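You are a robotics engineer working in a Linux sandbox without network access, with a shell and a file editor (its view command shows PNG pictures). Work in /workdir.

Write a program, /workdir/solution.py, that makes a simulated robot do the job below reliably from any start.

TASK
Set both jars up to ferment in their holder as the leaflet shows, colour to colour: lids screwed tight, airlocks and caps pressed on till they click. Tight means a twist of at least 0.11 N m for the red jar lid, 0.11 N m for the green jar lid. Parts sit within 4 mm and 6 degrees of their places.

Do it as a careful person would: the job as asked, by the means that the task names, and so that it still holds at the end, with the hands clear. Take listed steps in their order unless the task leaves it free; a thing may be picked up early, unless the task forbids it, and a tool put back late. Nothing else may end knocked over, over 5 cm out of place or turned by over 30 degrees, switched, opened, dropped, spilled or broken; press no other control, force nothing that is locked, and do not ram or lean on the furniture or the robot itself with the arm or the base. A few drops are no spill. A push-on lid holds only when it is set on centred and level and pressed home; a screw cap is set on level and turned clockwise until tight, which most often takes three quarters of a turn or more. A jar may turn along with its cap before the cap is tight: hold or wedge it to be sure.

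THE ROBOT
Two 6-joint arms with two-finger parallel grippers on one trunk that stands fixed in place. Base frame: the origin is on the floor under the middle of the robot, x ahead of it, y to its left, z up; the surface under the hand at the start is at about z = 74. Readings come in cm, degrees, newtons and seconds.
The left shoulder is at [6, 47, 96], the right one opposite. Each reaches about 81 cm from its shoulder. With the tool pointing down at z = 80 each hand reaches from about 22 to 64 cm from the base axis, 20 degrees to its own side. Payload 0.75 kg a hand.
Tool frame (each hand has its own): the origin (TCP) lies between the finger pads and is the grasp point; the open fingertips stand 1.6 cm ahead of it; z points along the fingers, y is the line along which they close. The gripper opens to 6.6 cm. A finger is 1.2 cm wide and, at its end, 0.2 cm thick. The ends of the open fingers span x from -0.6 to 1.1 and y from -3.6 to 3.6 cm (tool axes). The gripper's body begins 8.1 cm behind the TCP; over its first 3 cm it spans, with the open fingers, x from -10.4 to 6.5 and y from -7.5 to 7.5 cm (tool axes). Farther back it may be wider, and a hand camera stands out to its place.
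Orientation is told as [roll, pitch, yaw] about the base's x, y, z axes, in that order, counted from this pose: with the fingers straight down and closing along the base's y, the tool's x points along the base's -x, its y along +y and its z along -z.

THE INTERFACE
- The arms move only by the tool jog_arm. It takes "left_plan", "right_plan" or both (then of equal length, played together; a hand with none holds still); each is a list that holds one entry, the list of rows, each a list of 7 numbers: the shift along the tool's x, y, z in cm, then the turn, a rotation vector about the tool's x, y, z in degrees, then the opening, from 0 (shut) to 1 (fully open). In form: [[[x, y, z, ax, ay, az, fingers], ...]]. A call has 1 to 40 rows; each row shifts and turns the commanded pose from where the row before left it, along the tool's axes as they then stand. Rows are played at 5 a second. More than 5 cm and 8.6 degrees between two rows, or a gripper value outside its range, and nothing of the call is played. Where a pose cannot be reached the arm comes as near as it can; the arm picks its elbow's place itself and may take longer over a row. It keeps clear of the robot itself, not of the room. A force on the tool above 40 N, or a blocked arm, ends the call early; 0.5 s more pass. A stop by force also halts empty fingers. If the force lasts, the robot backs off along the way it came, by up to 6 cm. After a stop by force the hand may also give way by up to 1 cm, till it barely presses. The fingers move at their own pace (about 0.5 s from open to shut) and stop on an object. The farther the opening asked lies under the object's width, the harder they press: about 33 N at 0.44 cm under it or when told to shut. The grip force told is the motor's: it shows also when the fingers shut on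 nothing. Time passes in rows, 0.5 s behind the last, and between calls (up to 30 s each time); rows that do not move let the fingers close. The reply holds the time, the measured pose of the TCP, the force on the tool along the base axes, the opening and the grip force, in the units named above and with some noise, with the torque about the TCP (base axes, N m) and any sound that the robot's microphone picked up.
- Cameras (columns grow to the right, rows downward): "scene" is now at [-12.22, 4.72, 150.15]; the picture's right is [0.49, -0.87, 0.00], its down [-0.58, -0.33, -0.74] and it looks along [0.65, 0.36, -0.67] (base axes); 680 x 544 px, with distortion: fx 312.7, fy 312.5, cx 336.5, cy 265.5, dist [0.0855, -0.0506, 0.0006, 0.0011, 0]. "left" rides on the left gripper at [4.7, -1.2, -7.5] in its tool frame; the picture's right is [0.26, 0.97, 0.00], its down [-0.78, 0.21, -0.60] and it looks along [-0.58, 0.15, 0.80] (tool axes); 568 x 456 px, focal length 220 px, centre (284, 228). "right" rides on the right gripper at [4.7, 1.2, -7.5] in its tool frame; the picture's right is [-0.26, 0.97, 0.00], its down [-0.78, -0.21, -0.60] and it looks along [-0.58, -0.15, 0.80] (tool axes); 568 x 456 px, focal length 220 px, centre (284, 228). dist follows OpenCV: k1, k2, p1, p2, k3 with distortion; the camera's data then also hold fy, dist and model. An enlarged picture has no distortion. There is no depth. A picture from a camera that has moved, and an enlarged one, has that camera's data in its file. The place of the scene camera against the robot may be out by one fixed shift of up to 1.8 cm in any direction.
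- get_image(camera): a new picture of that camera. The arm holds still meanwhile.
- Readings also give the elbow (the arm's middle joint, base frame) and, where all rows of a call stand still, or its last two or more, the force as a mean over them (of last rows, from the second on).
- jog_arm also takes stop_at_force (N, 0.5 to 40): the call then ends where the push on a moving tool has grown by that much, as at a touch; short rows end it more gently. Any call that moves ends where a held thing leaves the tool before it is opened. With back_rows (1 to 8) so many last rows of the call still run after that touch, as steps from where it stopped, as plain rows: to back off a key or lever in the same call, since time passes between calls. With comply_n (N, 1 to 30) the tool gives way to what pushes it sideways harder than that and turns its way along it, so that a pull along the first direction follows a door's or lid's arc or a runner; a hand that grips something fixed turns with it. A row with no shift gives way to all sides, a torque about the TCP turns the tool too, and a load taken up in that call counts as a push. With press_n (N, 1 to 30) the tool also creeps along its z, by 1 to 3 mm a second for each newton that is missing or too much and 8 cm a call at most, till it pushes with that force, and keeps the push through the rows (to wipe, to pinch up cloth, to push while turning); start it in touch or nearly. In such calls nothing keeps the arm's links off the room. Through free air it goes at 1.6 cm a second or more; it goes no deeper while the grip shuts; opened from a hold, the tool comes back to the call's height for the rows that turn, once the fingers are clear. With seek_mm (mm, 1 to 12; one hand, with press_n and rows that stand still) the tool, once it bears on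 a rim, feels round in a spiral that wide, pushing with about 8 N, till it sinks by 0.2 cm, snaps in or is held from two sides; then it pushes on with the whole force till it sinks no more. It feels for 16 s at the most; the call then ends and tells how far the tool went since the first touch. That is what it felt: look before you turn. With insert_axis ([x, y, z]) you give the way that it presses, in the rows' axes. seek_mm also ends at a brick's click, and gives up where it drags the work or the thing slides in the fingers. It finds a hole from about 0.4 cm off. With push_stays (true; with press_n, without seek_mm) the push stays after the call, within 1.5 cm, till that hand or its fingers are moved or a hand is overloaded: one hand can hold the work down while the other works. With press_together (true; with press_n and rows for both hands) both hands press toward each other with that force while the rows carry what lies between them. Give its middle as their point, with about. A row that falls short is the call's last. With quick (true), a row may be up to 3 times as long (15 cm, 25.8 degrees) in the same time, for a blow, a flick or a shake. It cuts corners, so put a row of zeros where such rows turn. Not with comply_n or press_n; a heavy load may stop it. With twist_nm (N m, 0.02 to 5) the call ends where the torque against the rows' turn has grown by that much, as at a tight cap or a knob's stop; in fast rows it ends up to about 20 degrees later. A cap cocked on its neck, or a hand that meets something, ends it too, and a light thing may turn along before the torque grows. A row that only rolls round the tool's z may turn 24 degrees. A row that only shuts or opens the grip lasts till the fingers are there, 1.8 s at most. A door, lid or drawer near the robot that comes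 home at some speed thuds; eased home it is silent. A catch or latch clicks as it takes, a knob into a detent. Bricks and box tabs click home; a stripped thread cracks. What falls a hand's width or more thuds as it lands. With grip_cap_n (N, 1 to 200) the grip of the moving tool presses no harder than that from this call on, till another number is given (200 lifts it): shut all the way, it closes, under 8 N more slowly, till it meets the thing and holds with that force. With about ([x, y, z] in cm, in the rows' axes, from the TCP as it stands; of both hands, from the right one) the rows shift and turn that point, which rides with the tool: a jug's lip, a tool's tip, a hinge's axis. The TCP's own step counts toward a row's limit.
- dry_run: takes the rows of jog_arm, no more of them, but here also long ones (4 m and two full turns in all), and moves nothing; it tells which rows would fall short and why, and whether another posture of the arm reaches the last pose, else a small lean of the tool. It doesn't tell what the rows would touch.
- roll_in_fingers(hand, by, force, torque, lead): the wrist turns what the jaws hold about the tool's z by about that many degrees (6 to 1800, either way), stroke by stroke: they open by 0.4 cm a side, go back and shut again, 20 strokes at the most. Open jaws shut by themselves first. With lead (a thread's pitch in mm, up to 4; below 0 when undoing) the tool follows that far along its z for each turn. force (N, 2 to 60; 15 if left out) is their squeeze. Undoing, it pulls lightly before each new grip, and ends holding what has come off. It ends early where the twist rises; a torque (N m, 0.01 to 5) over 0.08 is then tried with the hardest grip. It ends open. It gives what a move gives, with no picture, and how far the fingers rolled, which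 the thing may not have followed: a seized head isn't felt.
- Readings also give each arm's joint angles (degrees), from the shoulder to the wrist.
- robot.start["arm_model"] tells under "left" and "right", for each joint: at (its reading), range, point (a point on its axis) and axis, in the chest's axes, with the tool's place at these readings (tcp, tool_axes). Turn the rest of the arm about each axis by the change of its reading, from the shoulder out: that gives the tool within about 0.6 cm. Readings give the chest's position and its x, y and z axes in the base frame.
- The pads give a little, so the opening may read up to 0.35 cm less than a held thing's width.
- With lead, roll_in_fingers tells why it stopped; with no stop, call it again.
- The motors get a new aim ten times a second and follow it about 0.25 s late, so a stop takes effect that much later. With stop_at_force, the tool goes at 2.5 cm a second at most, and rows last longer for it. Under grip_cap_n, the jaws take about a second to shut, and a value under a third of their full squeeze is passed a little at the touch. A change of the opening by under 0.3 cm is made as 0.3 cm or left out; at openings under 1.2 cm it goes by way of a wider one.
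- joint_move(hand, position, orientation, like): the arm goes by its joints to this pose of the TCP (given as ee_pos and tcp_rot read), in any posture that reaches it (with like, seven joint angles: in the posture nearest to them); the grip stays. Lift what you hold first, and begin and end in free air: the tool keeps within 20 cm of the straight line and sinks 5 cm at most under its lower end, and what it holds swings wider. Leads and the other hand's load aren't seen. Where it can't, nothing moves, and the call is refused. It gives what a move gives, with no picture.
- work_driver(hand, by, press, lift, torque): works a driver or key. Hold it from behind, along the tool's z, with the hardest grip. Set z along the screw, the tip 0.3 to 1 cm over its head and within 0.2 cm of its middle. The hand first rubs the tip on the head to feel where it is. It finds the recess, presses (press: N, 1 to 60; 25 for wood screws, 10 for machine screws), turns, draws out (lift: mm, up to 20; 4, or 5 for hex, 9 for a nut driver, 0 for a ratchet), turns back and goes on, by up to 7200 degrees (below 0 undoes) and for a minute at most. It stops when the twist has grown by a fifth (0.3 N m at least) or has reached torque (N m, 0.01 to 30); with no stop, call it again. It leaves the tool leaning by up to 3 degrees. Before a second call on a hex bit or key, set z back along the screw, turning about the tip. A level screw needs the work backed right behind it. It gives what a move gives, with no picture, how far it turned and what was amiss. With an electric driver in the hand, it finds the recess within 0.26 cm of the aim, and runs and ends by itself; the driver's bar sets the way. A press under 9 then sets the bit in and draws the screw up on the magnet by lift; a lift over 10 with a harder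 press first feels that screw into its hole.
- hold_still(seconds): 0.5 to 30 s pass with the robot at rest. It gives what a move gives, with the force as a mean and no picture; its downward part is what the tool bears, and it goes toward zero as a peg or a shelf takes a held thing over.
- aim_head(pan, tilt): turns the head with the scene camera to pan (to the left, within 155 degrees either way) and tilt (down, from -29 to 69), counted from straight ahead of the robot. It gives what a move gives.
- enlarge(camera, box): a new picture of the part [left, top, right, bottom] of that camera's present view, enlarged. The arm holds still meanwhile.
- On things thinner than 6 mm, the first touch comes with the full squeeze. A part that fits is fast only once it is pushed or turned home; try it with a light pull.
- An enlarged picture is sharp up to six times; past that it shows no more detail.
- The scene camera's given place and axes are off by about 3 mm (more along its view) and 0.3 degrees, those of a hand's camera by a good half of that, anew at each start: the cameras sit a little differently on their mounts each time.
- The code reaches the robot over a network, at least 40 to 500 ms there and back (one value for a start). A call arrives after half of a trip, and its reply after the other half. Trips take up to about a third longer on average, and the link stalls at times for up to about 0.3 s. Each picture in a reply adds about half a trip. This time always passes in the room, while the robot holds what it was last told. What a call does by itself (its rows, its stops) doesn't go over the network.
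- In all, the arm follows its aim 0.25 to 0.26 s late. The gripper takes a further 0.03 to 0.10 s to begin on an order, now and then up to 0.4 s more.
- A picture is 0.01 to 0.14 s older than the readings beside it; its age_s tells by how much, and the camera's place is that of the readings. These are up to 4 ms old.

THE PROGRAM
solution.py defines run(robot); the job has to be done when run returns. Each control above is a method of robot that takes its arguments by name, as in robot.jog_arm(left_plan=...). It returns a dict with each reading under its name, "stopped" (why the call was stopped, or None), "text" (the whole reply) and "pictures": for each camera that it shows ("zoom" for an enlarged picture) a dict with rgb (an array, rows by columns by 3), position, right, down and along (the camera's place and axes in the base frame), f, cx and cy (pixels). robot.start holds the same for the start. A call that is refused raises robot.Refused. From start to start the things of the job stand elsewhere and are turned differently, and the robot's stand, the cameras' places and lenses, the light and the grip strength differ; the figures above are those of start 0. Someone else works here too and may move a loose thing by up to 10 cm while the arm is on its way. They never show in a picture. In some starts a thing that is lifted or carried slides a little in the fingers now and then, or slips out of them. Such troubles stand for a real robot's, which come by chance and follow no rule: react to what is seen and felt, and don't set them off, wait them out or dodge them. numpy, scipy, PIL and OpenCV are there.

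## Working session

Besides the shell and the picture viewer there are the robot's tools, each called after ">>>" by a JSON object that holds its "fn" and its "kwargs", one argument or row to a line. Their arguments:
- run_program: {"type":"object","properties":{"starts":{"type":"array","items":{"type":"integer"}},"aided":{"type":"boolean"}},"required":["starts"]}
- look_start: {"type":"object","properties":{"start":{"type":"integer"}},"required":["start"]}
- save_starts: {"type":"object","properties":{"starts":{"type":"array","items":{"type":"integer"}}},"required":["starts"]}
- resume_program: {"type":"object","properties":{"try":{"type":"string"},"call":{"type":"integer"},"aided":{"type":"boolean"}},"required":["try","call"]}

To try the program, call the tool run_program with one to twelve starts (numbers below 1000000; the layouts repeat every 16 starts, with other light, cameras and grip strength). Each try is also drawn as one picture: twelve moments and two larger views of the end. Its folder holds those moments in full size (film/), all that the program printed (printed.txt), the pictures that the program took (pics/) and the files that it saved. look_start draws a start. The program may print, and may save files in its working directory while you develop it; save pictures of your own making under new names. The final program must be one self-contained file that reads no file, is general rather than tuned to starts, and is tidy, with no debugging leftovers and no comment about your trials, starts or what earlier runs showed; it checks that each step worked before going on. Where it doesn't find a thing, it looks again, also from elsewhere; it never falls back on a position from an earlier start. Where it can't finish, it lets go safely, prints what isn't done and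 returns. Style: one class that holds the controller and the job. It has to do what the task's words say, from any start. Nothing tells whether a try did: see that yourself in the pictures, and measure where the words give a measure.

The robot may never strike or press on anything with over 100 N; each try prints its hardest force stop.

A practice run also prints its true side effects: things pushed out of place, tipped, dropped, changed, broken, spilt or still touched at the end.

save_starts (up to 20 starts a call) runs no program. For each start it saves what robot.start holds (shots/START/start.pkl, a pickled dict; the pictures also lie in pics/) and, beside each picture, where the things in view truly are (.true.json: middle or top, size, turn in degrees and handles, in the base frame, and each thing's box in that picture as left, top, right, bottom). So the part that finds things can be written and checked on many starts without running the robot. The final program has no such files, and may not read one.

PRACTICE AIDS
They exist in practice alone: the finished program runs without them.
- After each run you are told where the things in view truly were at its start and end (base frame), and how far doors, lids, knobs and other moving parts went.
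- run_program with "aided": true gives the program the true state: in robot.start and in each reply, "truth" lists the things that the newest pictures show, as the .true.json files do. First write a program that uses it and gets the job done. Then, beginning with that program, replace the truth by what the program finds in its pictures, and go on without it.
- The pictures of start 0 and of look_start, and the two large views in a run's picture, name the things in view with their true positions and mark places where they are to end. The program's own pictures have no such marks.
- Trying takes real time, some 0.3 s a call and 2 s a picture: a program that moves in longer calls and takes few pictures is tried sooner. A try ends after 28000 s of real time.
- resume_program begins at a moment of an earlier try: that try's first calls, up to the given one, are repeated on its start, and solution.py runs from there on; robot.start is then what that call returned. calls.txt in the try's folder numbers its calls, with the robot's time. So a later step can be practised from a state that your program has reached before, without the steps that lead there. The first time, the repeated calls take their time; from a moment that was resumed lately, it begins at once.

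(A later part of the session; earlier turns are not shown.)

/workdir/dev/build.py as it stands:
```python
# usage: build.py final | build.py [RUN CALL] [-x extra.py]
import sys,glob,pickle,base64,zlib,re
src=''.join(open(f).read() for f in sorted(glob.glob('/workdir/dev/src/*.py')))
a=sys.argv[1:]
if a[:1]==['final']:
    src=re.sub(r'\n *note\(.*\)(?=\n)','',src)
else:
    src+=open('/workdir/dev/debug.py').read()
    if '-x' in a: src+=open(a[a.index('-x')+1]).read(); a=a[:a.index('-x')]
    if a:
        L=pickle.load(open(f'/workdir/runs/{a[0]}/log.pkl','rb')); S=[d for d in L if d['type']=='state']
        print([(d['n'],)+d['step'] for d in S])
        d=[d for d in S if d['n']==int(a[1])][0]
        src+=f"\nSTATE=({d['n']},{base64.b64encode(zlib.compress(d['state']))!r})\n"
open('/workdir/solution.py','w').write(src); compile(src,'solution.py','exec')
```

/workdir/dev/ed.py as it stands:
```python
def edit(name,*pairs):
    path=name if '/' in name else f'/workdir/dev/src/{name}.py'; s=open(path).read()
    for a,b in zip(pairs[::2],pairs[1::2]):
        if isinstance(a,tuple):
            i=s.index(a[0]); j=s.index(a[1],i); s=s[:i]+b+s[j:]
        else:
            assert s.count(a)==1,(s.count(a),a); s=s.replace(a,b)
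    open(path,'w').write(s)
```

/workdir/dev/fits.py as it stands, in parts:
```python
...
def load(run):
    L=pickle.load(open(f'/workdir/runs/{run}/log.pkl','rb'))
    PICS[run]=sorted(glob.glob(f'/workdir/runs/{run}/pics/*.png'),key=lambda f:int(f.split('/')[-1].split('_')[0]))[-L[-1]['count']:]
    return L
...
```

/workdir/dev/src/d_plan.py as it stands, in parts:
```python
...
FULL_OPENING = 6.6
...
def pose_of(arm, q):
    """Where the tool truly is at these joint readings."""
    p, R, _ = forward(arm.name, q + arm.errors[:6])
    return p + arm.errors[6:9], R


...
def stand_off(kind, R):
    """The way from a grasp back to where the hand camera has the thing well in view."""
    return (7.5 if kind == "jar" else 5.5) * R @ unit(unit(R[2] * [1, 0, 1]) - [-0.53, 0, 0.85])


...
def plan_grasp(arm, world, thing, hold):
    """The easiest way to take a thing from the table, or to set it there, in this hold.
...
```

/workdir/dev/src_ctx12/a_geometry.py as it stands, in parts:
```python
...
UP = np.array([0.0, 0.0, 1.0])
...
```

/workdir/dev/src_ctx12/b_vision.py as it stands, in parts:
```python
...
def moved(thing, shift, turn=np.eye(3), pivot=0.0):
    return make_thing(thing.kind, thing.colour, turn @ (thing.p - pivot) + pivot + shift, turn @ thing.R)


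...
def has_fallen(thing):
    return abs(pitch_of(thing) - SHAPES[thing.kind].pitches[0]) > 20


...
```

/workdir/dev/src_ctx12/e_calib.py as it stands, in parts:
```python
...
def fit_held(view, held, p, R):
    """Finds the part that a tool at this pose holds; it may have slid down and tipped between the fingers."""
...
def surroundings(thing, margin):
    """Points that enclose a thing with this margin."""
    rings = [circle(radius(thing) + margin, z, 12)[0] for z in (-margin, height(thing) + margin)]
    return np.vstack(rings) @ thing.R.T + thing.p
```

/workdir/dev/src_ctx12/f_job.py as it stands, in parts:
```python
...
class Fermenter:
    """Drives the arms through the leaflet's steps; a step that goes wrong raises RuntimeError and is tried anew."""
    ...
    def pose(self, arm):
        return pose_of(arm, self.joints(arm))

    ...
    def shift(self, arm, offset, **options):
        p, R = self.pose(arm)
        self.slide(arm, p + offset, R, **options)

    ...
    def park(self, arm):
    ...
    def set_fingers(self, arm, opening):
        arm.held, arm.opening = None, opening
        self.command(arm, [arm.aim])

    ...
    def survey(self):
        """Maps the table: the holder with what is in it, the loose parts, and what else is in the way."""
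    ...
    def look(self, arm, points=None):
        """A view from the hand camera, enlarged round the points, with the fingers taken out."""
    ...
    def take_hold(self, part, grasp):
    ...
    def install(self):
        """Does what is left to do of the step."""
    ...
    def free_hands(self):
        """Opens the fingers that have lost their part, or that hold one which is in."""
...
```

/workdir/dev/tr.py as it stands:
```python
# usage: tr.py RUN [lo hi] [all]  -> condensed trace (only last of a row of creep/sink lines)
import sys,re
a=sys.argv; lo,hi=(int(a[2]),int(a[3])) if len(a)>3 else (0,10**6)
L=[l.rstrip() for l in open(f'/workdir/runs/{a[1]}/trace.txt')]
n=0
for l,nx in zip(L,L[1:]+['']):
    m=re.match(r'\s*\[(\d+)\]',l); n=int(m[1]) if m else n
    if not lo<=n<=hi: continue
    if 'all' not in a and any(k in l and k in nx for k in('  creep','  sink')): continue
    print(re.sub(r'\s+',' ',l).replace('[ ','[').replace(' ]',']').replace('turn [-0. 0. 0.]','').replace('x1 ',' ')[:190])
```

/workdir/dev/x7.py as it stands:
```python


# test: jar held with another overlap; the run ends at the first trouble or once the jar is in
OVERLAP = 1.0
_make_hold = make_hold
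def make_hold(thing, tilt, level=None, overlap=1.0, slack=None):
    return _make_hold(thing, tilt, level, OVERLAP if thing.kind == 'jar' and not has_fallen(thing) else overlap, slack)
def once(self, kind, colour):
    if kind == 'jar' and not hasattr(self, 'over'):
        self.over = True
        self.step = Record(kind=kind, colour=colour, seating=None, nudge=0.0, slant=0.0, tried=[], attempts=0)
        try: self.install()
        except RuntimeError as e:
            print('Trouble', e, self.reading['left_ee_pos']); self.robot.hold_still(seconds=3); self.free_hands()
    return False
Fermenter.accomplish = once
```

```bash
cd /workdir/dev; python3 - <<'E'
from ed import edit
edit('/workdir/dev/x7.py',('        try: self.install()','    return False'),'''        for _ in range(3):
            try:
                if self.troubled: self.survey(); self.troubled = False
                self.install(); break
            except RuntimeError as e:
                print('Trouble', e, self.reading['left_ee_pos']); self.robot.hold_still(seconds=3); self.free_hands(); self.troubled = True
                if 'left the tool' in str(e) or 'slid' in str(e): break
''')
open('/workdir/dev/x7.py','a').write("Fermenter.stand_clear = lambda self: self.park(self.left)\n")
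E
python3 build.py 050_start131 105 -x x7.py
```

```text
[(61, 'jar', 'red'), (105, 'jar', 'green'), (274, 'weight', 'red'), (318, 'weight', 'green'), (362, 'lid', 'red'), (436, 'lid', 'green'), (505, 'airlock', 'red'), (570, 'airlock', 'green'), (630, 'float', 'red'), (668, 'float', 'green'), (711, 'cap', 'red'), (770, 'cap', 'green')]
```

>>> {"fn": "resume_program", "kwargs": {
  "try": "050_start131",
  "call": 105
}}

```text
start 131: the program ran to its end; ended at 296 s after 49 calls; force stops 0; side effects: none; picture: runs/052_start131/film.png
truly, at the start (base frame, cm): jar holder middle [46.3, 7.7, 75.5], turned 155.0 degrees; beet jar middle [53.0, 26.8, 79.7], turned 33.0 degrees; glass weight middle [24.3, 24.0, 75.4], turned -150.0 degrees; airlock float middle [33.8, -14.7, 75.6], turned -175.0 degrees; bean jar middle [69.8, 39.4, 79.7], turned -128.0 degrees; glass weight middle [43.2, 24.0, 75.4], turned 113.0 degrees; airlock float middle [46.5, -12.7, 75.6], turned 167.0 degrees; red jar lid middle [33.9, 23.3, 75.4], turned 134.0 degrees; red airlock middle [44.0, -18.5, 75.6], turned 166.0 degrees; red airlock cap middle [27.7, 0.4, 74.6], turned -36.0 degrees; green jar lid middle [35.5, 38.9, 75.4], turned 33.0 degrees; green airlock middle [33.1, -20.8, 75.6], turned 142.0 degrees; green airlock cap middle [38.7, -6.0, 74.6], turned 46.0 degrees; drying block middle [53.0, -12.5, 75.0], turned -90.0 degrees; leaflet middle [70.5, 2.6, 87.3], turned -89.0 degrees
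truly, at the end (base frame, cm): jar holder middle [46.3, 7.7, 75.5], turned 155.0 degrees; beet jar middle [51.4, 5.4, 80.6], turned 28.0 degrees; glass weight middle [24.3, 24.0, 75.4], turned -150.0 degrees; airlock float middle [33.8, -14.7, 75.6], turned -175.0 degrees; bean jar middle [65.7, 42.2, 79.8], turned -149.0 degrees; glass weight middle [43.2, 24.0, 75.4], turned 113.0 degrees; airlock float middle [46.5, -12.7, 75.6], turned 167.0 degrees; red jar lid middle [33.9, 23.3, 75.4], turned 134.0 degrees; red airlock middle [44.0, -18.5, 75.6], turned 166.0 degrees; red airlock cap middle [27.7, 0.4, 74.6], turned -36.0 degrees; green jar lid middle [35.5, 38.9, 75.4], turned 33.0 degrees; green airlock middle [33.1, -20.8, 75.6], turned 142.0 degrees; green airlock cap middle [38.7, -6.0, 74.6], turned 46.0 degrees; lock peg middle [31.5, 61.0, 76.1], turned -90.0 degrees; hub nut middle [31.5, 53.0, 74.8], turned 0.0 degrees; square slider middle [41.0, 51.5, 75.5], turned -96.0 degrees
Trouble the green jar is not where it was [66.12, 40.11, 88.42]
Trouble the left arm was stopped: stopped in row 6 (left hand): the held thing left the tool; the commanded pose is now the measured one [62.79, 38.94, 87.76]
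Not done: jar (green), weight (red), weight (green), lid (red), lid (green), airlock (red), airlock (green), float (red), float (green), cap (red), cap (green)
```

```bash
cd /workdir/dev; sed -i 's/^OVERLAP = .*/OVERLAP = 2.4/' x7.py; python3 build.py 050_start131 105 -x x7.py >/dev/null
```

```text
(no output)
```

>>> {"fn": "resume_program", "kwargs": {
  "try": "050_start131",
  "call": 105
}}

```text
start 131: the program ran to its end; ended at 332 s after 72 calls; force stops 0; side effects: none; picture: runs/053_start131/film.png
truly, at the start (base frame, cm): jar holder middle [46.3, 7.7, 75.5], turned 155.0 degrees; beet jar middle [53.0, 26.8, 79.7], turned 33.0 degrees; glass weight middle [24.3, 24.0, 75.4], turned -150.0 degrees; airlock float middle [33.8, -14.7, 75.6], turned -175.0 degrees; bean jar middle [69.8, 39.4, 79.7], turned -128.0 degrees; glass weight middle [43.2, 24.0, 75.4], turned 113.0 degrees; airlock float middle [46.5, -12.7, 75.6], turned 167.0 degrees; red jar lid middle [33.9, 23.3, 75.4], turned 134.0 degrees; red airlock middle [44.0, -18.5, 75.6], turned 166.0 degrees; red airlock cap middle [27.7, 0.4, 74.6], turned -36.0 degrees; green jar lid middle [35.5, 38.9, 75.4], turned 33.0 degrees; green airlock middle [33.1, -20.8, 75.6], turned 142.0 degrees; green airlock cap middle [38.7, -6.0, 74.6], turned 46.0 degrees; drying block middle [53.0, -12.5, 75.0], turned -90.0 degrees; leaflet middle [70.5, 2.6, 87.3], turned -89.0 degrees
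truly, at the end (base frame, cm): jar holder middle [46.3, 7.7, 75.5], turned 155.0 degrees; beet jar middle [51.4, 5.4, 80.5], turned 28.0 degrees; glass weight middle [24.3, 24.0, 75.4], turned -150.0 degrees; airlock float middle [33.8, -14.7, 75.6], turned -175.0 degrees; bean jar middle [41.4, 10.0, 80.5], turned 179.0 degrees; glass weight middle [43.2, 24.0, 75.4], turned 113.0 degrees; airlock float middle [46.5, -12.7, 75.6], turned 167.0 degrees; red jar lid middle [33.9, 23.3, 75.4], turned 134.0 degrees; red airlock middle [44.0, -18.5, 75.6], turned 166.0 degrees; red airlock cap middle [27.7, 0.4, 74.6], turned -36.0 degrees; green jar lid middle [35.5, 38.9, 75.4], turned 33.0 degrees; green airlock middle [33.1, -20.8, 75.6], turned 142.0 degrees; green airlock cap middle [38.7, -6.0, 74.6], turned 46.0 degrees; lock peg middle [31.5, 61.0, 76.1], turned -90.0 degrees; hub nut middle [31.5, 53.0, 74.8], turned 0.0 degrees; square slider middle [41.0, 51.5, 75.5], turned -96.0 degrees
Trouble the green jar is not where it was [66.7, 40.05, 87.03]
Not done: weight (red), weight (green), lid (red), lid (green), airlock (red), airlock (green), float (red), float (green), cap (red), cap (green)
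```

>>> {"fn": "resume_program", "kwargs": {
  "try": "050_start131",
  "call": 105
}}

```text
start 131: the program ran to its end; ended at 328 s after 71 calls; force stops 0; side effects: none; picture: runs/054_start131/film.png
truly, at the start (base frame, cm): jar holder middle [46.3, 7.7, 75.5], turned 155.0 degrees; beet jar middle [53.0, 26.8, 79.7], turned 33.0 degrees; glass weight middle [24.3, 24.0, 75.4], turned -150.0 degrees; airlock float middle [33.8, -14.7, 75.6], turned -175.0 degrees; bean jar middle [69.8, 39.4, 79.7], turned -128.0 degrees; glass weight middle [43.2, 24.0, 75.4], turned 113.0 degrees; airlock float middle [46.5, -12.7, 75.6], turned 167.0 degrees; red jar lid middle [33.9, 23.3, 75.4], turned 134.0 degrees; red airlock middle [44.0, -18.5, 75.6], turned 166.0 degrees; red airlock cap middle [27.7, 0.4, 74.6], turned -36.0 degrees; green jar lid middle [35.5, 38.9, 75.4], turned 33.0 degrees; green airlock middle [33.1, -20.8, 75.6], turned 142.0 degrees; green airlock cap middle [38.7, -6.0, 74.6], turned 46.0 degrees; drying block middle [53.0, -12.5, 75.0], turned -90.0 degrees; leaflet middle [70.5, 2.6, 87.3], turned -89.0 degrees
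truly, at the end (base frame, cm): jar holder middle [46.3, 7.7, 75.5], turned 155.0 degrees; beet jar middle [51.3, 5.4, 80.5], turned 28.0 degrees; glass weight middle [24.3, 24.0, 75.4], turned -150.0 degrees; airlock float middle [33.8, -14.7, 75.6], turned -175.0 degrees; bean jar middle [41.3, 10.1, 80.5], turned 177.0 degrees; glass weight middle [43.2, 24.0, 75.4], turned 113.0 degrees; airlock float middle [46.5, -12.7, 75.6], turned 167.0 degrees; red jar lid middle [33.9, 23.3, 75.4], turned 134.0 degrees; red airlock middle [44.0, -18.5, 75.6], turned 166.0 degrees; red airlock cap middle [27.7, 0.4, 74.6], turned -36.0 degrees; green jar lid middle [35.5, 38.9, 75.4], turned 33.0 degrees; green airlock middle [33.1, -20.8, 75.6], turned 142.0 degrees; green airlock cap middle [38.7, -6.0, 74.6], turned 46.0 degrees; lock peg middle [31.5, 61.0, 76.1], turned -90.0 degrees; hub nut middle [31.5, 53.0, 74.8], turned 0.0 degrees; square slider middle [41.0, 51.5, 75.5], turned -96.0 degrees
Trouble the green jar is not where it was [66.75, 40.07, 87.08]
Not done: weight (red), weight (green), lid (red), lid (green), airlock (red), airlock (green), float (red), float (green), cap (red), cap (green)
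```

```bash
cd /workdir/dev; for r in 052 053 054; do echo == $r; python3 tr.py ${r}_start131 127 175 | grep -v -E "creep|sink" | awk '/pick/{p=1} p' | awk '{if($2=="fit"){k=$1$3; if(s[k]++>0) next} print}' | head -24; python3 - <<E
import pickle
L=pickle.load(open('/workdir/runs/${r}_start131/log.pkl','rb'))
for d in L:
    if d['type']=='call' and 131<=d['n']<=146 and 'left_opening' in d['reply']:
        r=d['reply']; print('    ',d['n'],d['name'],len(d['args'].get('left_plan',[[]])[0]),r['time_s'],r['left_ee_pos'],r['left_opening'],r['left_finger_force'])
E
done
```

```text
== 052
[128] t252 cpu10 pick jar
 [132] fit jar q0.73 shift [0.05 -0.02 0.04] turn [-0. 0. -0.]
 [134] grasp error [-0.05 -0.01 -0.] force [-5.0, 0.3, 1.5]
 [135] width 5.85
 [138] fit jar q0.65 shift [-0.09 -0.01 0.05] turn [0. 0.3 -0.]
 [139] ['stopped in row 6 (left hand): the held thing left the tool; the commanded pose is now the measured one']
[141] t280 cpu12 free_hands
[143] t283 cpu12 survey
 [152] jar green q0.84 [64.36 41.75 79.73] 0 0
 [152] loose ['red lid', 'green lid', 'red airlock', 'green airlock', 'weight', 'weight', 'red cap', 'green cap', 'float', 'float', 'green jar']
     131 hold_still 0 263.4 [59.64, 43.36, 88.24] 6.6 0.1
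     133 jog_arm 8 266.0 [62.13, 43.18, 83.59] 6.6 0.0
     134 jog_arm 8 268.2 [63.25, 43.17, 81.73] 6.6 0.0
     135 jog_arm 1 269.7 [63.37, 43.15, 81.73] 5.85 32.0
     136 jog_arm 6 271.5 [63.61, 43.2, 85.08] 5.85 31.6
     137 hold_still 0 272.5 [63.65, 43.17, 85.18] 5.85 32.1
     139 jog_arm 29 276.0 [62.85, 38.91, 88.03] 0.0 24.0
     140 joint_move 0 276.8 [62.79, 38.94, 87.76] 0.0 24.1
     141 hold_still 0 280.4 [62.73, 38.93, 87.59] 0.0 24.4
     142 jog_arm 1 281.6 [62.71, 38.93, 87.55] 6.6 0.0
     143 jog_arm 6 283.4 [62.56, 39.06, 90.54] 6.6 0.0
     144 jog_arm 24 288.8 [27.97, 52.01, 110.07] 6.6 0.1
     145 aim_head 0 289.9 [27.95, 52.01, 110.05] 6.6 0.1
== 053
[128] t253 cpu11 pick jar
 [132] fit jar q0.72 shift [0.02 -0.01 0.03] turn [-0. 0. -0.]
 [134] grasp error [-0.11 -0.04 -0.04] force [-5.9, -0.5, 1.6]
 [135] width 5.81
 [138] fit jar q0.58 shift [-0.04 -0.01 0.05] turn [-0.3 0.4 -0.]
[139] t282 cpu12 line_up
 [143] fit jar q0.67 shift [-0.03 0.04 0.01] turn [0.2 0.2 0.]
 [143] fit holder q0.79 shift [-0.05 0.04 -0.] turn [-0. -0. -0.1]
 [143] miss [0. 0.4 -2.52] radial -0.28 across 0.29 lean 0.5 steer -0.35 in -0.68 0.18
 [152] fit jar q0.65 shift [0. -0. -0.] turn [0.1 0. -0.]
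 [152] fit holder q0.76 shift [-0. 0.01 -0.] turn [-0. -0. 0.]
 [152] close miss [0.06 -0.04 -0.41] across 0.01
[172] t323 cpu14 check
 [174] fit jar q0.73 shift [0.18 -0.09 0.04] turn [-0. 0.2 0.]
     131 hold_still 0 264.6 [60.38, 43.34, 87.02] 6.6 0.2
     133 jog_arm 8 267.2 [62.74, 43.07, 82.29] 6.6 0.0
     134 jog_arm 8 269.4 [63.91, 43.01, 80.42] 6.6 0.0
     135 jog_arm 1 270.9 [64.0, 43.06, 80.4] 5.81 32.4
     136 jog_arm 6 272.7 [64.27, 43.12, 83.7] 5.81 31.8
     137 hold_still 0 273.8 [64.33, 43.1, 83.78] 5.81 31.7
     139 jog_arm 34 282.4 [41.51, 9.2, 87.54] 5.8 31.5
     140 jog_arm 3 283.6 [41.95, 8.32, 87.49] 5.8 31.1
     141 jog_arm 7 285.5 [41.92, 8.67, 86.07] 5.8 32.0
     142 hold_still 0 286.6 [41.9, 8.69, 86.03] 5.8 31.8
     144 jog_arm 3 288.8 [41.88, 8.87, 85.77] 5.8 31.8
     145 jog_arm 3 290.0 [41.88, 9.04, 85.49] 5.8 31.2
     146 jog_arm 3 291.2 [41.81, 9.21, 85.18] 5.8 31.2
== 054
[128] t252 cpu9 pick jar
 [132] fit jar q0.70 shift [0.01 -0. 0.05] turn [-0. 0. -0.]
 [134] grasp error [-0.05 -0.01 -0.03] force [-4.4, 0.7, 1.6]
 [135] width 5.81
 [138] fit jar q0.61 shift [-0.05 0. 0.02] turn [-0.1 0.5 -0.]
[139] t280 cpu10 line_up
 [143] fit jar q0.66 shift [-0.02 0.04 0.02] turn [0.3 0.4 -0.]
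 [143] fit holder q0.79 shift [-0.05 0.03 -0.] 
 [143] miss [-0.05 0.31 -2.51] radial -0.25 across 0.18 lean 0.6 steer -0.33 in -0.67 0.18
 [152] fit jar q0.63 shift [0. -0.01 -0.] turn [0.1 0. -0.]
 [152] fit holder q0.77 shift [-0.01 -0. -0.] turn [-0. -0. -0.]
 [152] close miss [-0. -0.02 -0.45] across -0.02
[171] t319 cpu12 check
 [173] fit jar q0.76 shift [0.1 0.01 0.05] turn [-0.1 0.1 0.]
     131 hold_still 0 263.0 [60.31, 43.22, 86.97] 6.6 0.1
     133 jog_arm 8 265.6 [62.82, 43.14, 82.35] 6.6 0.0
     134 jog_arm 8 267.8 [63.96, 43.04, 80.46] 6.6 0.0
     135 jog_arm 1 268.7 [64.1, 43.03, 80.47] 5.81 32.0
     136 jog_arm 6 270.5 [64.36, 43.04, 83.78] 5.81 31.9
     137 hold_still 0 271.6 [64.4, 43.05, 83.9] 5.81 31.9
     139 jog_arm 34 279.9 [41.52, 9.26, 87.48] 5.81 31.4
     140 jog_arm 3 281.1 [42.11, 8.28, 87.49] 5.81 32.5
     141 jog_arm 7 283.0 [41.98, 8.73, 86.07] 5.81 31.8
     142 hold_still 0 284.1 [41.97, 8.76, 86.02] 5.81 32.0
     144 jog_arm 3 286.1 [41.88, 8.89, 85.75] 5.81 32.1
     145 jog_arm 3 287.3 [41.87, 9.02, 85.5] 5.81 32.1
     146 jog_arm 3 288.5 [41.87, 9.15, 85.21] 5.81 32.3
```

```bash
cd /workdir/dev; sed -i 's/^OVERLAP = .*/OVERLAP = 1.0/' x7.py; python3 build.py 049_start113 62 -x x7.py >/dev/null
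```

```text
(no output)
```

>>> {"fn": "resume_program", "kwargs": {
  "try": "049_start113",
  "call": 62
}}

```text
start 113: the program ran to its end; ended at 180 s after 26 calls; force stops 0; side effects: none; picture: runs/055_start113/film.png
truly, at the start (base frame, cm): jar holder middle [55.6, 6.2, 75.5], turned 3.0 degrees; beet jar middle [60.5, 46.4, 79.7], turned -37.0 degrees; glass weight middle [64.1, 33.9, 75.4], turned 110.0 degrees; airlock float middle [53.7, 15.5, 75.6], turned 106.0 degrees; bean jar middle [43.4, 38.8, 79.7], turned 8.0 degrees; glass weight middle [45.1, 16.3, 75.4], turned 154.0 degrees; airlock float middle [40.1, -16.4, 75.6], turned -61.0 degrees; red jar lid middle [45.2, 27.7, 75.4], turned 169.0 degrees; red airlock middle [34.2, 14.7, 75.6], turned 159.0 degrees; red airlock cap middle [56.0, -16.4, 74.6], turned -140.0 degrees; green jar lid middle [62.1, 22.2, 75.4], turned -3.0 degrees; green airlock middle [56.8, -4.6, 75.6], turned -96.0 degrees; green airlock cap middle [47.5, -6.9, 74.6], turned -36.0 degrees; drying block middle [63.0, -7.5, 75.0], turned -90.0 degrees
truly, at the end (base frame, cm): jar holder middle [55.6, 6.2, 75.5], turned 3.0 degrees; beet jar middle [60.5, 46.4, 79.7], turned -37.0 degrees; glass weight middle [64.1, 33.9, 75.4], turned 110.0 degrees; airlock float middle [53.7, 15.5, 75.6], turned 106.0 degrees; bean jar middle [44.6, 35.1, 79.8], turned 61.0 degrees; glass weight middle [45.1, 16.3, 75.4], turned 154.0 degrees; airlock float middle [40.1, -16.4, 75.6], turned -61.0 degrees; red jar lid middle [45.2, 27.7, 75.4], turned 169.0 degrees; red airlock middle [34.2, 14.7, 75.6], turned 159.0 degrees; red airlock cap middle [56.0, -16.4, 74.6], turned -140.0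 degrees; green jar lid middle [62.1, 22.2, 75.4], turned -3.0 degrees; green airlock middle [56.8, -4.6, 75.6], turned -96.0 degrees; green airlock cap middle [47.5, -6.9, 74.6], turned -36.0 degrees; hub nut middle [41.5, 58.0, 74.8], turned 0.0 degrees; lock peg middle [41.5, 66.0, 76.1], turned -90.0 degrees; square slider middle [51.0, 56.5, 75.5], turned -96.0 degrees
Trouble the left arm was stopped: stopped in row 6 (left hand): the held thing left the tool; the commanded pose is now the measured one [44.69, 37.6, 87.34]
Not done: jar (red), jar (green), weight (red), weight (green), lid (red), lid (green), airlock (red), airlock (green), float (red), float (green), cap (red), cap (green)
```

```bash
cd /workdir/dev; sed -i 's/^OVERLAP = .*/OVERLAP = 2.4/' x7.py; python3 build.py 049_start113 62 -x x7.py >/dev/null
```

```text
(no output)
```

>>> {"fn": "resume_program", "kwargs": {
  "try": "049_start113",
  "call": 62
}}

```text
start 113: the program ran to its end; ended at 218 s after 49 calls; force stops 0; side effects: none; picture: runs/056_start113/film.png
truly, at the start (base frame, cm): jar holder middle [55.6, 6.2, 75.5], turned 3.0 degrees; beet jar middle [60.5, 46.4, 79.7], turned -37.0 degrees; glass weight middle [64.1, 33.9, 75.4], turned 110.0 degrees; airlock float middle [53.7, 15.5, 75.6], turned 106.0 degrees; bean jar middle [43.4, 38.8, 79.7], turned 8.0 degrees; glass weight middle [45.1, 16.3, 75.4], turned 154.0 degrees; airlock float middle [40.1, -16.4, 75.6], turned -61.0 degrees; red jar lid middle [45.2, 27.7, 75.4], turned 169.0 degrees; red airlock middle [34.2, 14.7, 75.6], turned 159.0 degrees; red airlock cap middle [56.0, -16.4, 74.6], turned -140.0 degrees; green jar lid middle [62.1, 22.2, 75.4], turned -3.0 degrees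; green airlock middle [56.8, -4.6, 75.6], turned -96.0 degrees; green airlock cap middle [47.5, -6.9, 74.6], turned -36.0 degrees; drying block middle [63.0, -7.5, 75.0], turned -90.0 degrees
truly, at the end (base frame, cm): jar holder middle [55.6, 6.2, 75.5], turned 3.0 degrees; beet jar middle [60.5, 46.4, 79.7], turned -37.0 degrees; glass weight middle [64.1, 33.9, 75.4], turned 110.0 degrees; airlock float middle [53.7, 15.5, 75.6], turned 106.0 degrees; bean jar middle [61.1, 6.4, 80.6], turned 82.0 degrees; glass weight middle [45.1, 16.3, 75.4], turned 154.0 degrees; airlock float middle [40.1, -16.4, 75.6], turned -61.0 degrees; red jar lid middle [45.2, 27.7, 75.4], turned 169.0 degrees; red airlock middle [34.2, 14.7, 75.6], turned 159.0 degrees; red airlock cap middle [56.0, -16.4, 74.6], turned -140.0 degrees; green jar lid middle [62.1, 22.2, 75.4], turned -3.0 degrees; green airlock middle [56.8, -4.6, 75.6], turned -96.0 degrees; green airlock cap middle [47.5, -6.9, 74.6], turned -36.0 degrees; hub nut middle [41.5, 58.0, 74.8], turned 0.0 degrees; lock peg middle [41.5, 66.0, 76.1], turned -90.0 degrees; square slider middle [51.0, 56.5, 75.5], turned -96.0 degrees
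Not done: jar (red), weight (red), weight (green), lid (red), lid (green), airlock (red), airlock (green), float (red), float (green), cap (red), cap (green)
```

```bash
cd /workdir/dev; cat > x8.py <<'E'


# test: at what squeeze does the jar slide, for several depths of the hold (jar 1.2 cm over the table)
OVERLAP = 1.0
_make_hold = make_hold
def make_hold(thing, tilt, level=None, overlap=1.0, slack=None):
    return _make_hold(thing, tilt, level, OVERLAP if thing.kind == 'jar' and not has_fallen(thing) else overlap, slack)
def once(self, kind, colour):
    global OVERLAP
    if kind == 'jar' and not hasattr(self, 'over'):
        self.over = True; arm = self.left
        part = [p for p in self.loose if (p.kind, p.colour) == (kind, colour)][0]
        for OVERLAP in (1.0, 1.6, 2.4, 1.0, 2.4):
            grasp = plan_grasp(arm, self.world, part, make_hold(part, 25))
            self.take_hold(part, grasp); self.shift(arm, 1.2 * UP); out = []
            for cap in (200, 16, 11, 8, 6, 4.5, 3.3, 2.4, 1.7, 1.2):
                self.reading = self.robot.jog_arm(left_plan=[[[0] * 7] * 5], grip_cap_n=cap); force = self.reading['left_finger_force']
                view = self.look(arm, surroundings(moved(arm.held, *self.pose(arm)), 3)); p, R = pose_of(arm, view.q)
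                held = moved(arm.held, p, R); r = fit_held(view, held, p, R); d = r.thing.p - held.p
                out.append(f"{force:.1f}N:{d[2]:+.2f}")
                if d[2] < -0.6: break
            print('overlap', OVERLAP, *out)
            self.shift(arm, -(1.1 + min(d[2], 0)) * UP); self.robot.jog_arm(left_plan=[[[0] * 6 + [1]]], grip_cap_n=200)
            self.set_fingers(arm, FULL_OPENING); self.shift(arm, stand_off('jar', self.pose(arm)[1]))
    return False
Fermenter.accomplish = once
Fermenter.stand_clear = lambda self: self.park(self.left)
E
python3 build.py 050_start123 61 -x x8.py; grep -E "fit jar" ../runs/056_start113/trace.txt | awk '{k=$1; if(s[k]++==0) print}' | cut -c1-90
```

```text
[(61, 'jar', 'green'), (107, 'jar', 'red'), (154, 'weight', 'green'), (198, 'weight', 'red'), (240, 'lid', 'green'), (314, 'lid', 'red'), (409, 'airlock', 'green'), (467, 'airlock', 'red'), (527, 'float', 'green'), (566, 'float', 'red'), (603, 'cap', 'green'), (642, 'cap', 'red')]
   [66] fit jarx1 q0.75 shift [-0.04 -0.26 -0.04] turn [ 0. -0.  0.]
   [72] fit jarx1 q0.59 shift [0.12 0.01 0.08] turn [ 0.1 -0.3 -0. ]
   [78] fit jarx1 q0.61 shift [0.02 0.12 0.07] turn [ 0.2  0.1 -0. ]
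   [87] fit jarx1 q0.62 shift [-0. -0. -0.] turn [ 0.  -0.1 -0. ]
   [108] fit jarx1 q0.67 shift [ 0.08 -0.14  0.02] turn [-0.1 -0.3 -0. ]
```

>>> {"fn": "resume_program", "kwargs": {
  "try": "050_start123",
  "call": 61
}}

```text
start 123: the program ran to its end; ended at 207 s after 31 calls; force stops 0; side effects: ferment jar1 is still touched; picture: runs/057_start123/film.png
truly, at the start (base frame, cm): jar holder middle [47.5, 12.0, 75.5], turned -104.0 degrees; beet jar middle [53.7, 29.6, 79.7], turned 94.0 degrees; glass weight middle [29.0, 23.4, 75.4], turned 6.0 degrees; airlock float middle [40.0, -4.3, 75.6], turned -55.0 degrees; bean jar middle [42.5, 32.6, 79.7], turned -171.0 degrees; glass weight middle [33.5, 31.3, 75.4], turned -103.0 degrees; airlock float middle [33.2, 0.5, 75.6], turned 159.0 degrees; red jar lid middle [67.1, 35.7, 75.4], turned -138.0 degrees; red airlock middle [39.5, -18.2, 75.6], turned 40.0 degrees; red airlock cap middle [27.9, 7.2, 74.6], turned -6.0 degrees; green jar lid middle [38.3, 41.6, 75.4], turned -119.0 degrees; green airlock middle [61.9, -21.7, 75.7], turned 90.0 degrees; green airlock cap middle [32.8, -6.1, 74.6], turned 82.0 degrees; drying block middle [53.5, -11.5, 75.0], turned -86.0 degrees; leaflet middle [73.1, 6.5, 87.3], turned -88.0 degrees; square slider middle [41.0, 51.5, 75.5], turned -96.0 degrees
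truly, at the end (base frame, cm): jar holder middle [47.5, 12.0, 75.5], turned -104.0 degrees; beet jar middle [53.7, 29.6, 79.7], turned 94.0 degrees; glass weight middle [29.0, 23.4, 75.4], turned 6.0 degrees; airlock float middle [40.0, -4.3, 75.6], turned -55.0 degrees; bean jar middle [43.3, 32.4, 79.8], turned -177.0 degrees; glass weight middle [33.5, 31.3, 75.4], turned -103.0 degrees; airlock float middle [33.2, 0.5, 75.6], turned 159.0 degrees; red jar lid middle [67.1, 35.7, 75.4], turned -138.0 degrees; red airlock middle [39.5, -18.2, 75.6], turned 40.0 degrees; red airlock cap middle [27.9, 7.2, 74.6], turned -6.0 degrees; green jar lid middle [38.3, 41.6, 75.4], turned -119.0 degrees; green airlock middle [61.9, -21.7, 75.7], turned 90.0 degrees; green airlock cap middle [32.8, -6.1, 74.6], turned 82.0 degrees; square slider middle [41.0, 51.5, 75.5], turned -96.0 degrees; hub nut middle [31.5, 53.0, 74.8], turned 0.0 degrees; spinner lid middle [53.0, 55.0, 75.2], turned -65.0 degrees
overlap 1.0 32.9N:+0.02 17.2N:+0.02 9.7N:+0.02 9.9N:+0.02 6.8N:+0.02 6.4N:+0.02 3.3N:-1.91
Traceback (most recent call last):
  File "solution.py", line 2016, in run
    job.run()
    ~~~~~~~^^
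  File "solution.py", line 1922, in run
    colours = [colour for colour in colours if self.accomplish(kind, colour)]
                                               ~~~~~~~~~~~~~~~^^^^^^^^^^^^^^
  File "solution.py", line 2011, in <lambda>
    inner = job.accomplish; job.accomplish = lambda k, c: (k, c) in job.done or inner(k, c); job.prepare = lambda: None
                                                                                ~~~~~^^^^^^
  File "solution.py", line 2064, in once
    self.shift(arm, -(1.1 + min(d[2], 0)) * UP); self.robot.jog_arm(left_plan=[[[0] * 6 + [1]]], grip_cap_n=200)
    ~~~~~~~~~~^^^^^^^^^^^^^^^^^^^^^^^^^^^^^^^^^
  File "solution.py", line 1307, in shift
    self.slide(arm, p + offset, R, **options)
    ~~~~~~~~~~^^^^^^^^^^^^^^^^^^^^^^^^^^^^^^^
  File "solution.py", line 1303, in slide
    self.move(arm, [joints_for(arm, p0 + (p - p0) * s, rotation(*turn * s) @ R0) for s in shares], **options)
    ~~~~~~~~~^^^^^^^^^^^^^^^^^^^^^^^^^^^^^^^^^^^^^^^^^^^^^^^^^^^^^^^^^^^^^^^^^^^^^^^^^^^^^^^^^^^^^^^^^^^^^^^^
  File "solution.py", line 1293, in move
    self.command(arm, aims + aims[-1:])
    ~~~~~~~~~~~~^^^^^^^^^^^^^^^^^^^^^^^
  File "solution.py", line 1274, in command
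    raise RuntimeError(f"the {arm.name} arm was stopped: {reason}")
RuntimeError: the left arm was stopped: stopped in row 3 (left hand): the held thing left the tool; the commanded pose is now the measured one
```

```bash
cd /workdir/dev; python3 - <<'E'
from ed import edit
edit('/workdir/dev/x8.py',"self.shift(arm, -(1.1 + min(d[2], 0)) * UP); self.robot.jog_arm(","self.robot.jog_arm(",
"(200, 16, 11, 8, 6, 4.5, 3.3, 2.4, 1.7, 1.2)","(200, 12, 7, 5.5, 4.7, 4, 3.4, 2.9, 2.4, 2, 1.6, 1.2)",'f"{force:.1f}N:','f"{cap}/{force:.1f}N:',"self.shift(arm, 1.2 * UP)","self.shift(arm, 0.8 * UP)")
E
python3 build.py 050_start123 61 -x x8.py >/dev/null
```

```text
(no output)
```

>>> {"fn": "resume_program", "kwargs": {
  "try": "050_start123",
  "call": 61
}}

```text
start 123: the program ran to its end; ended at 443 s after 193 calls; force stops 0; side effects: none; picture: runs/058_start123/film.png
truly, at the start (base frame, cm): jar holder middle [47.5, 12.0, 75.5], turned -104.0 degrees; beet jar middle [53.7, 29.6, 79.7], turned 94.0 degrees; glass weight middle [29.0, 23.4, 75.4], turned 6.0 degrees; airlock float middle [40.0, -4.3, 75.6], turned -55.0 degrees; bean jar middle [42.5, 32.6, 79.7], turned -171.0 degrees; glass weight middle [33.5, 31.3, 75.4], turned -103.0 degrees; airlock float middle [33.2, 0.5, 75.6], turned 159.0 degrees; red jar lid middle [67.1, 35.7, 75.4], turned -138.0 degrees; red airlock middle [39.5, -18.2, 75.6], turned 40.0 degrees; red airlock cap middle [27.9, 7.2, 74.6], turned -6.0 degrees; green jar lid middle [38.3, 41.6, 75.4], turned -119.0 degrees; green airlock middle [61.9, -21.7, 75.7], turned 90.0 degrees; green airlock cap middle [32.8, -6.1, 74.6], turned 82.0 degrees; drying block middle [53.5, -11.5, 75.0], turned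 -86.0 degrees; leaflet middle [73.1, 6.5, 87.3], turned -88.0 degrees; square slider middle [41.0, 51.5, 75.5], turned -96.0 degrees
truly, at the end (base frame, cm): jar holder middle [47.5, 12.0, 75.5], turned -104.0 degrees; beet jar middle [53.7, 29.6, 79.7], turned 94.0 degrees; glass weight middle [29.0, 23.4, 75.4], turned 6.0 degrees; airlock float middle [40.0, -4.3, 75.6], turned -55.0 degrees; bean jar middle [46.5, 28.8, 79.8], turned 180.0 degrees; glass weight middle [33.5, 31.3, 75.4], turned -103.0 degrees; airlock float middle [33.2, 0.5, 75.6], turned 159.0 degrees; red jar lid middle [67.1, 35.7, 75.4], turned -138.0 degrees; red airlock middle [39.5, -18.2, 75.6], turned 40.0 degrees; red airlock cap middle [27.9, 7.2, 74.6], turned -6.0 degrees; green jar lid middle [38.3, 41.6, 75.4], turned -119.0 degrees; green airlock middle [61.9, -21.7, 75.7], turned 90.0 degrees; green airlock cap middle [32.8, -6.1, 74.6], turned 82.0 degrees; lock peg middle [31.5, 61.0, 76.1], turned -90.0 degrees; hub nut middle [31.5, 53.0, 74.8], turned 0.0 degrees; square slider middle [41.0, 51.5, 75.5], turned -96.0 degrees
overlap 1.0 200/32.9N:+0.05 12/14.2N:+0.05 7/6.9N:+0.05 5.5/7.2N:+0.05 4.7/6.5N:+0.05 4/4.1N:-0.87
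overlap 1.6 200/32.8N:+0.05 12/13.5N:+0.05 7/7.4N:+0.05 5.5/7.2N:+0.05 4.7/6.6N:+0.05 4/3.8N:-0.65
overlap 2.4 200/32.8N:+0.06 12/13.5N:+0.06 7/6.9N:+0.06 5.5/7.3N:+0.05 4.7/7.1N:+0.05 4/3.8N:-0.01 3.4/3.5N:-0.01 2.9/3.7N:-0.01 2.4/3.8N:-0.01 2/3.7N:-0.02 1.6/3.4N:-0.02 1.2/3.4N:-0.04
overlap 1.0 200/32.7N:+0.11 12/13.6N:+0.11 7/7.4N:+0.10 5.5/7.2N:+0.10 4.7/7.2N:+0.10 4/2.9N:-1.02
overlap 2.4 200/33.0N:+0.07 12/13.9N:+0.07 7/6.9N:+0.07 5.5/6.5N:+0.07 4.7/6.6N:+0.07 4/3.3N:-0.01 3.4/4.0N:-0.01 2.9/3.6N:-0.02 2.4/3.5N:-0.02 2/3.2N:-0.03 1.6/3.2N:-0.03 1.2/3.3N:-0.03
Not done: jar (red), jar (green), weight (red), weight (green), lid (red), lid (green), airlock (red), airlock (green), float (red), float (green), cap (red), cap (green)
```

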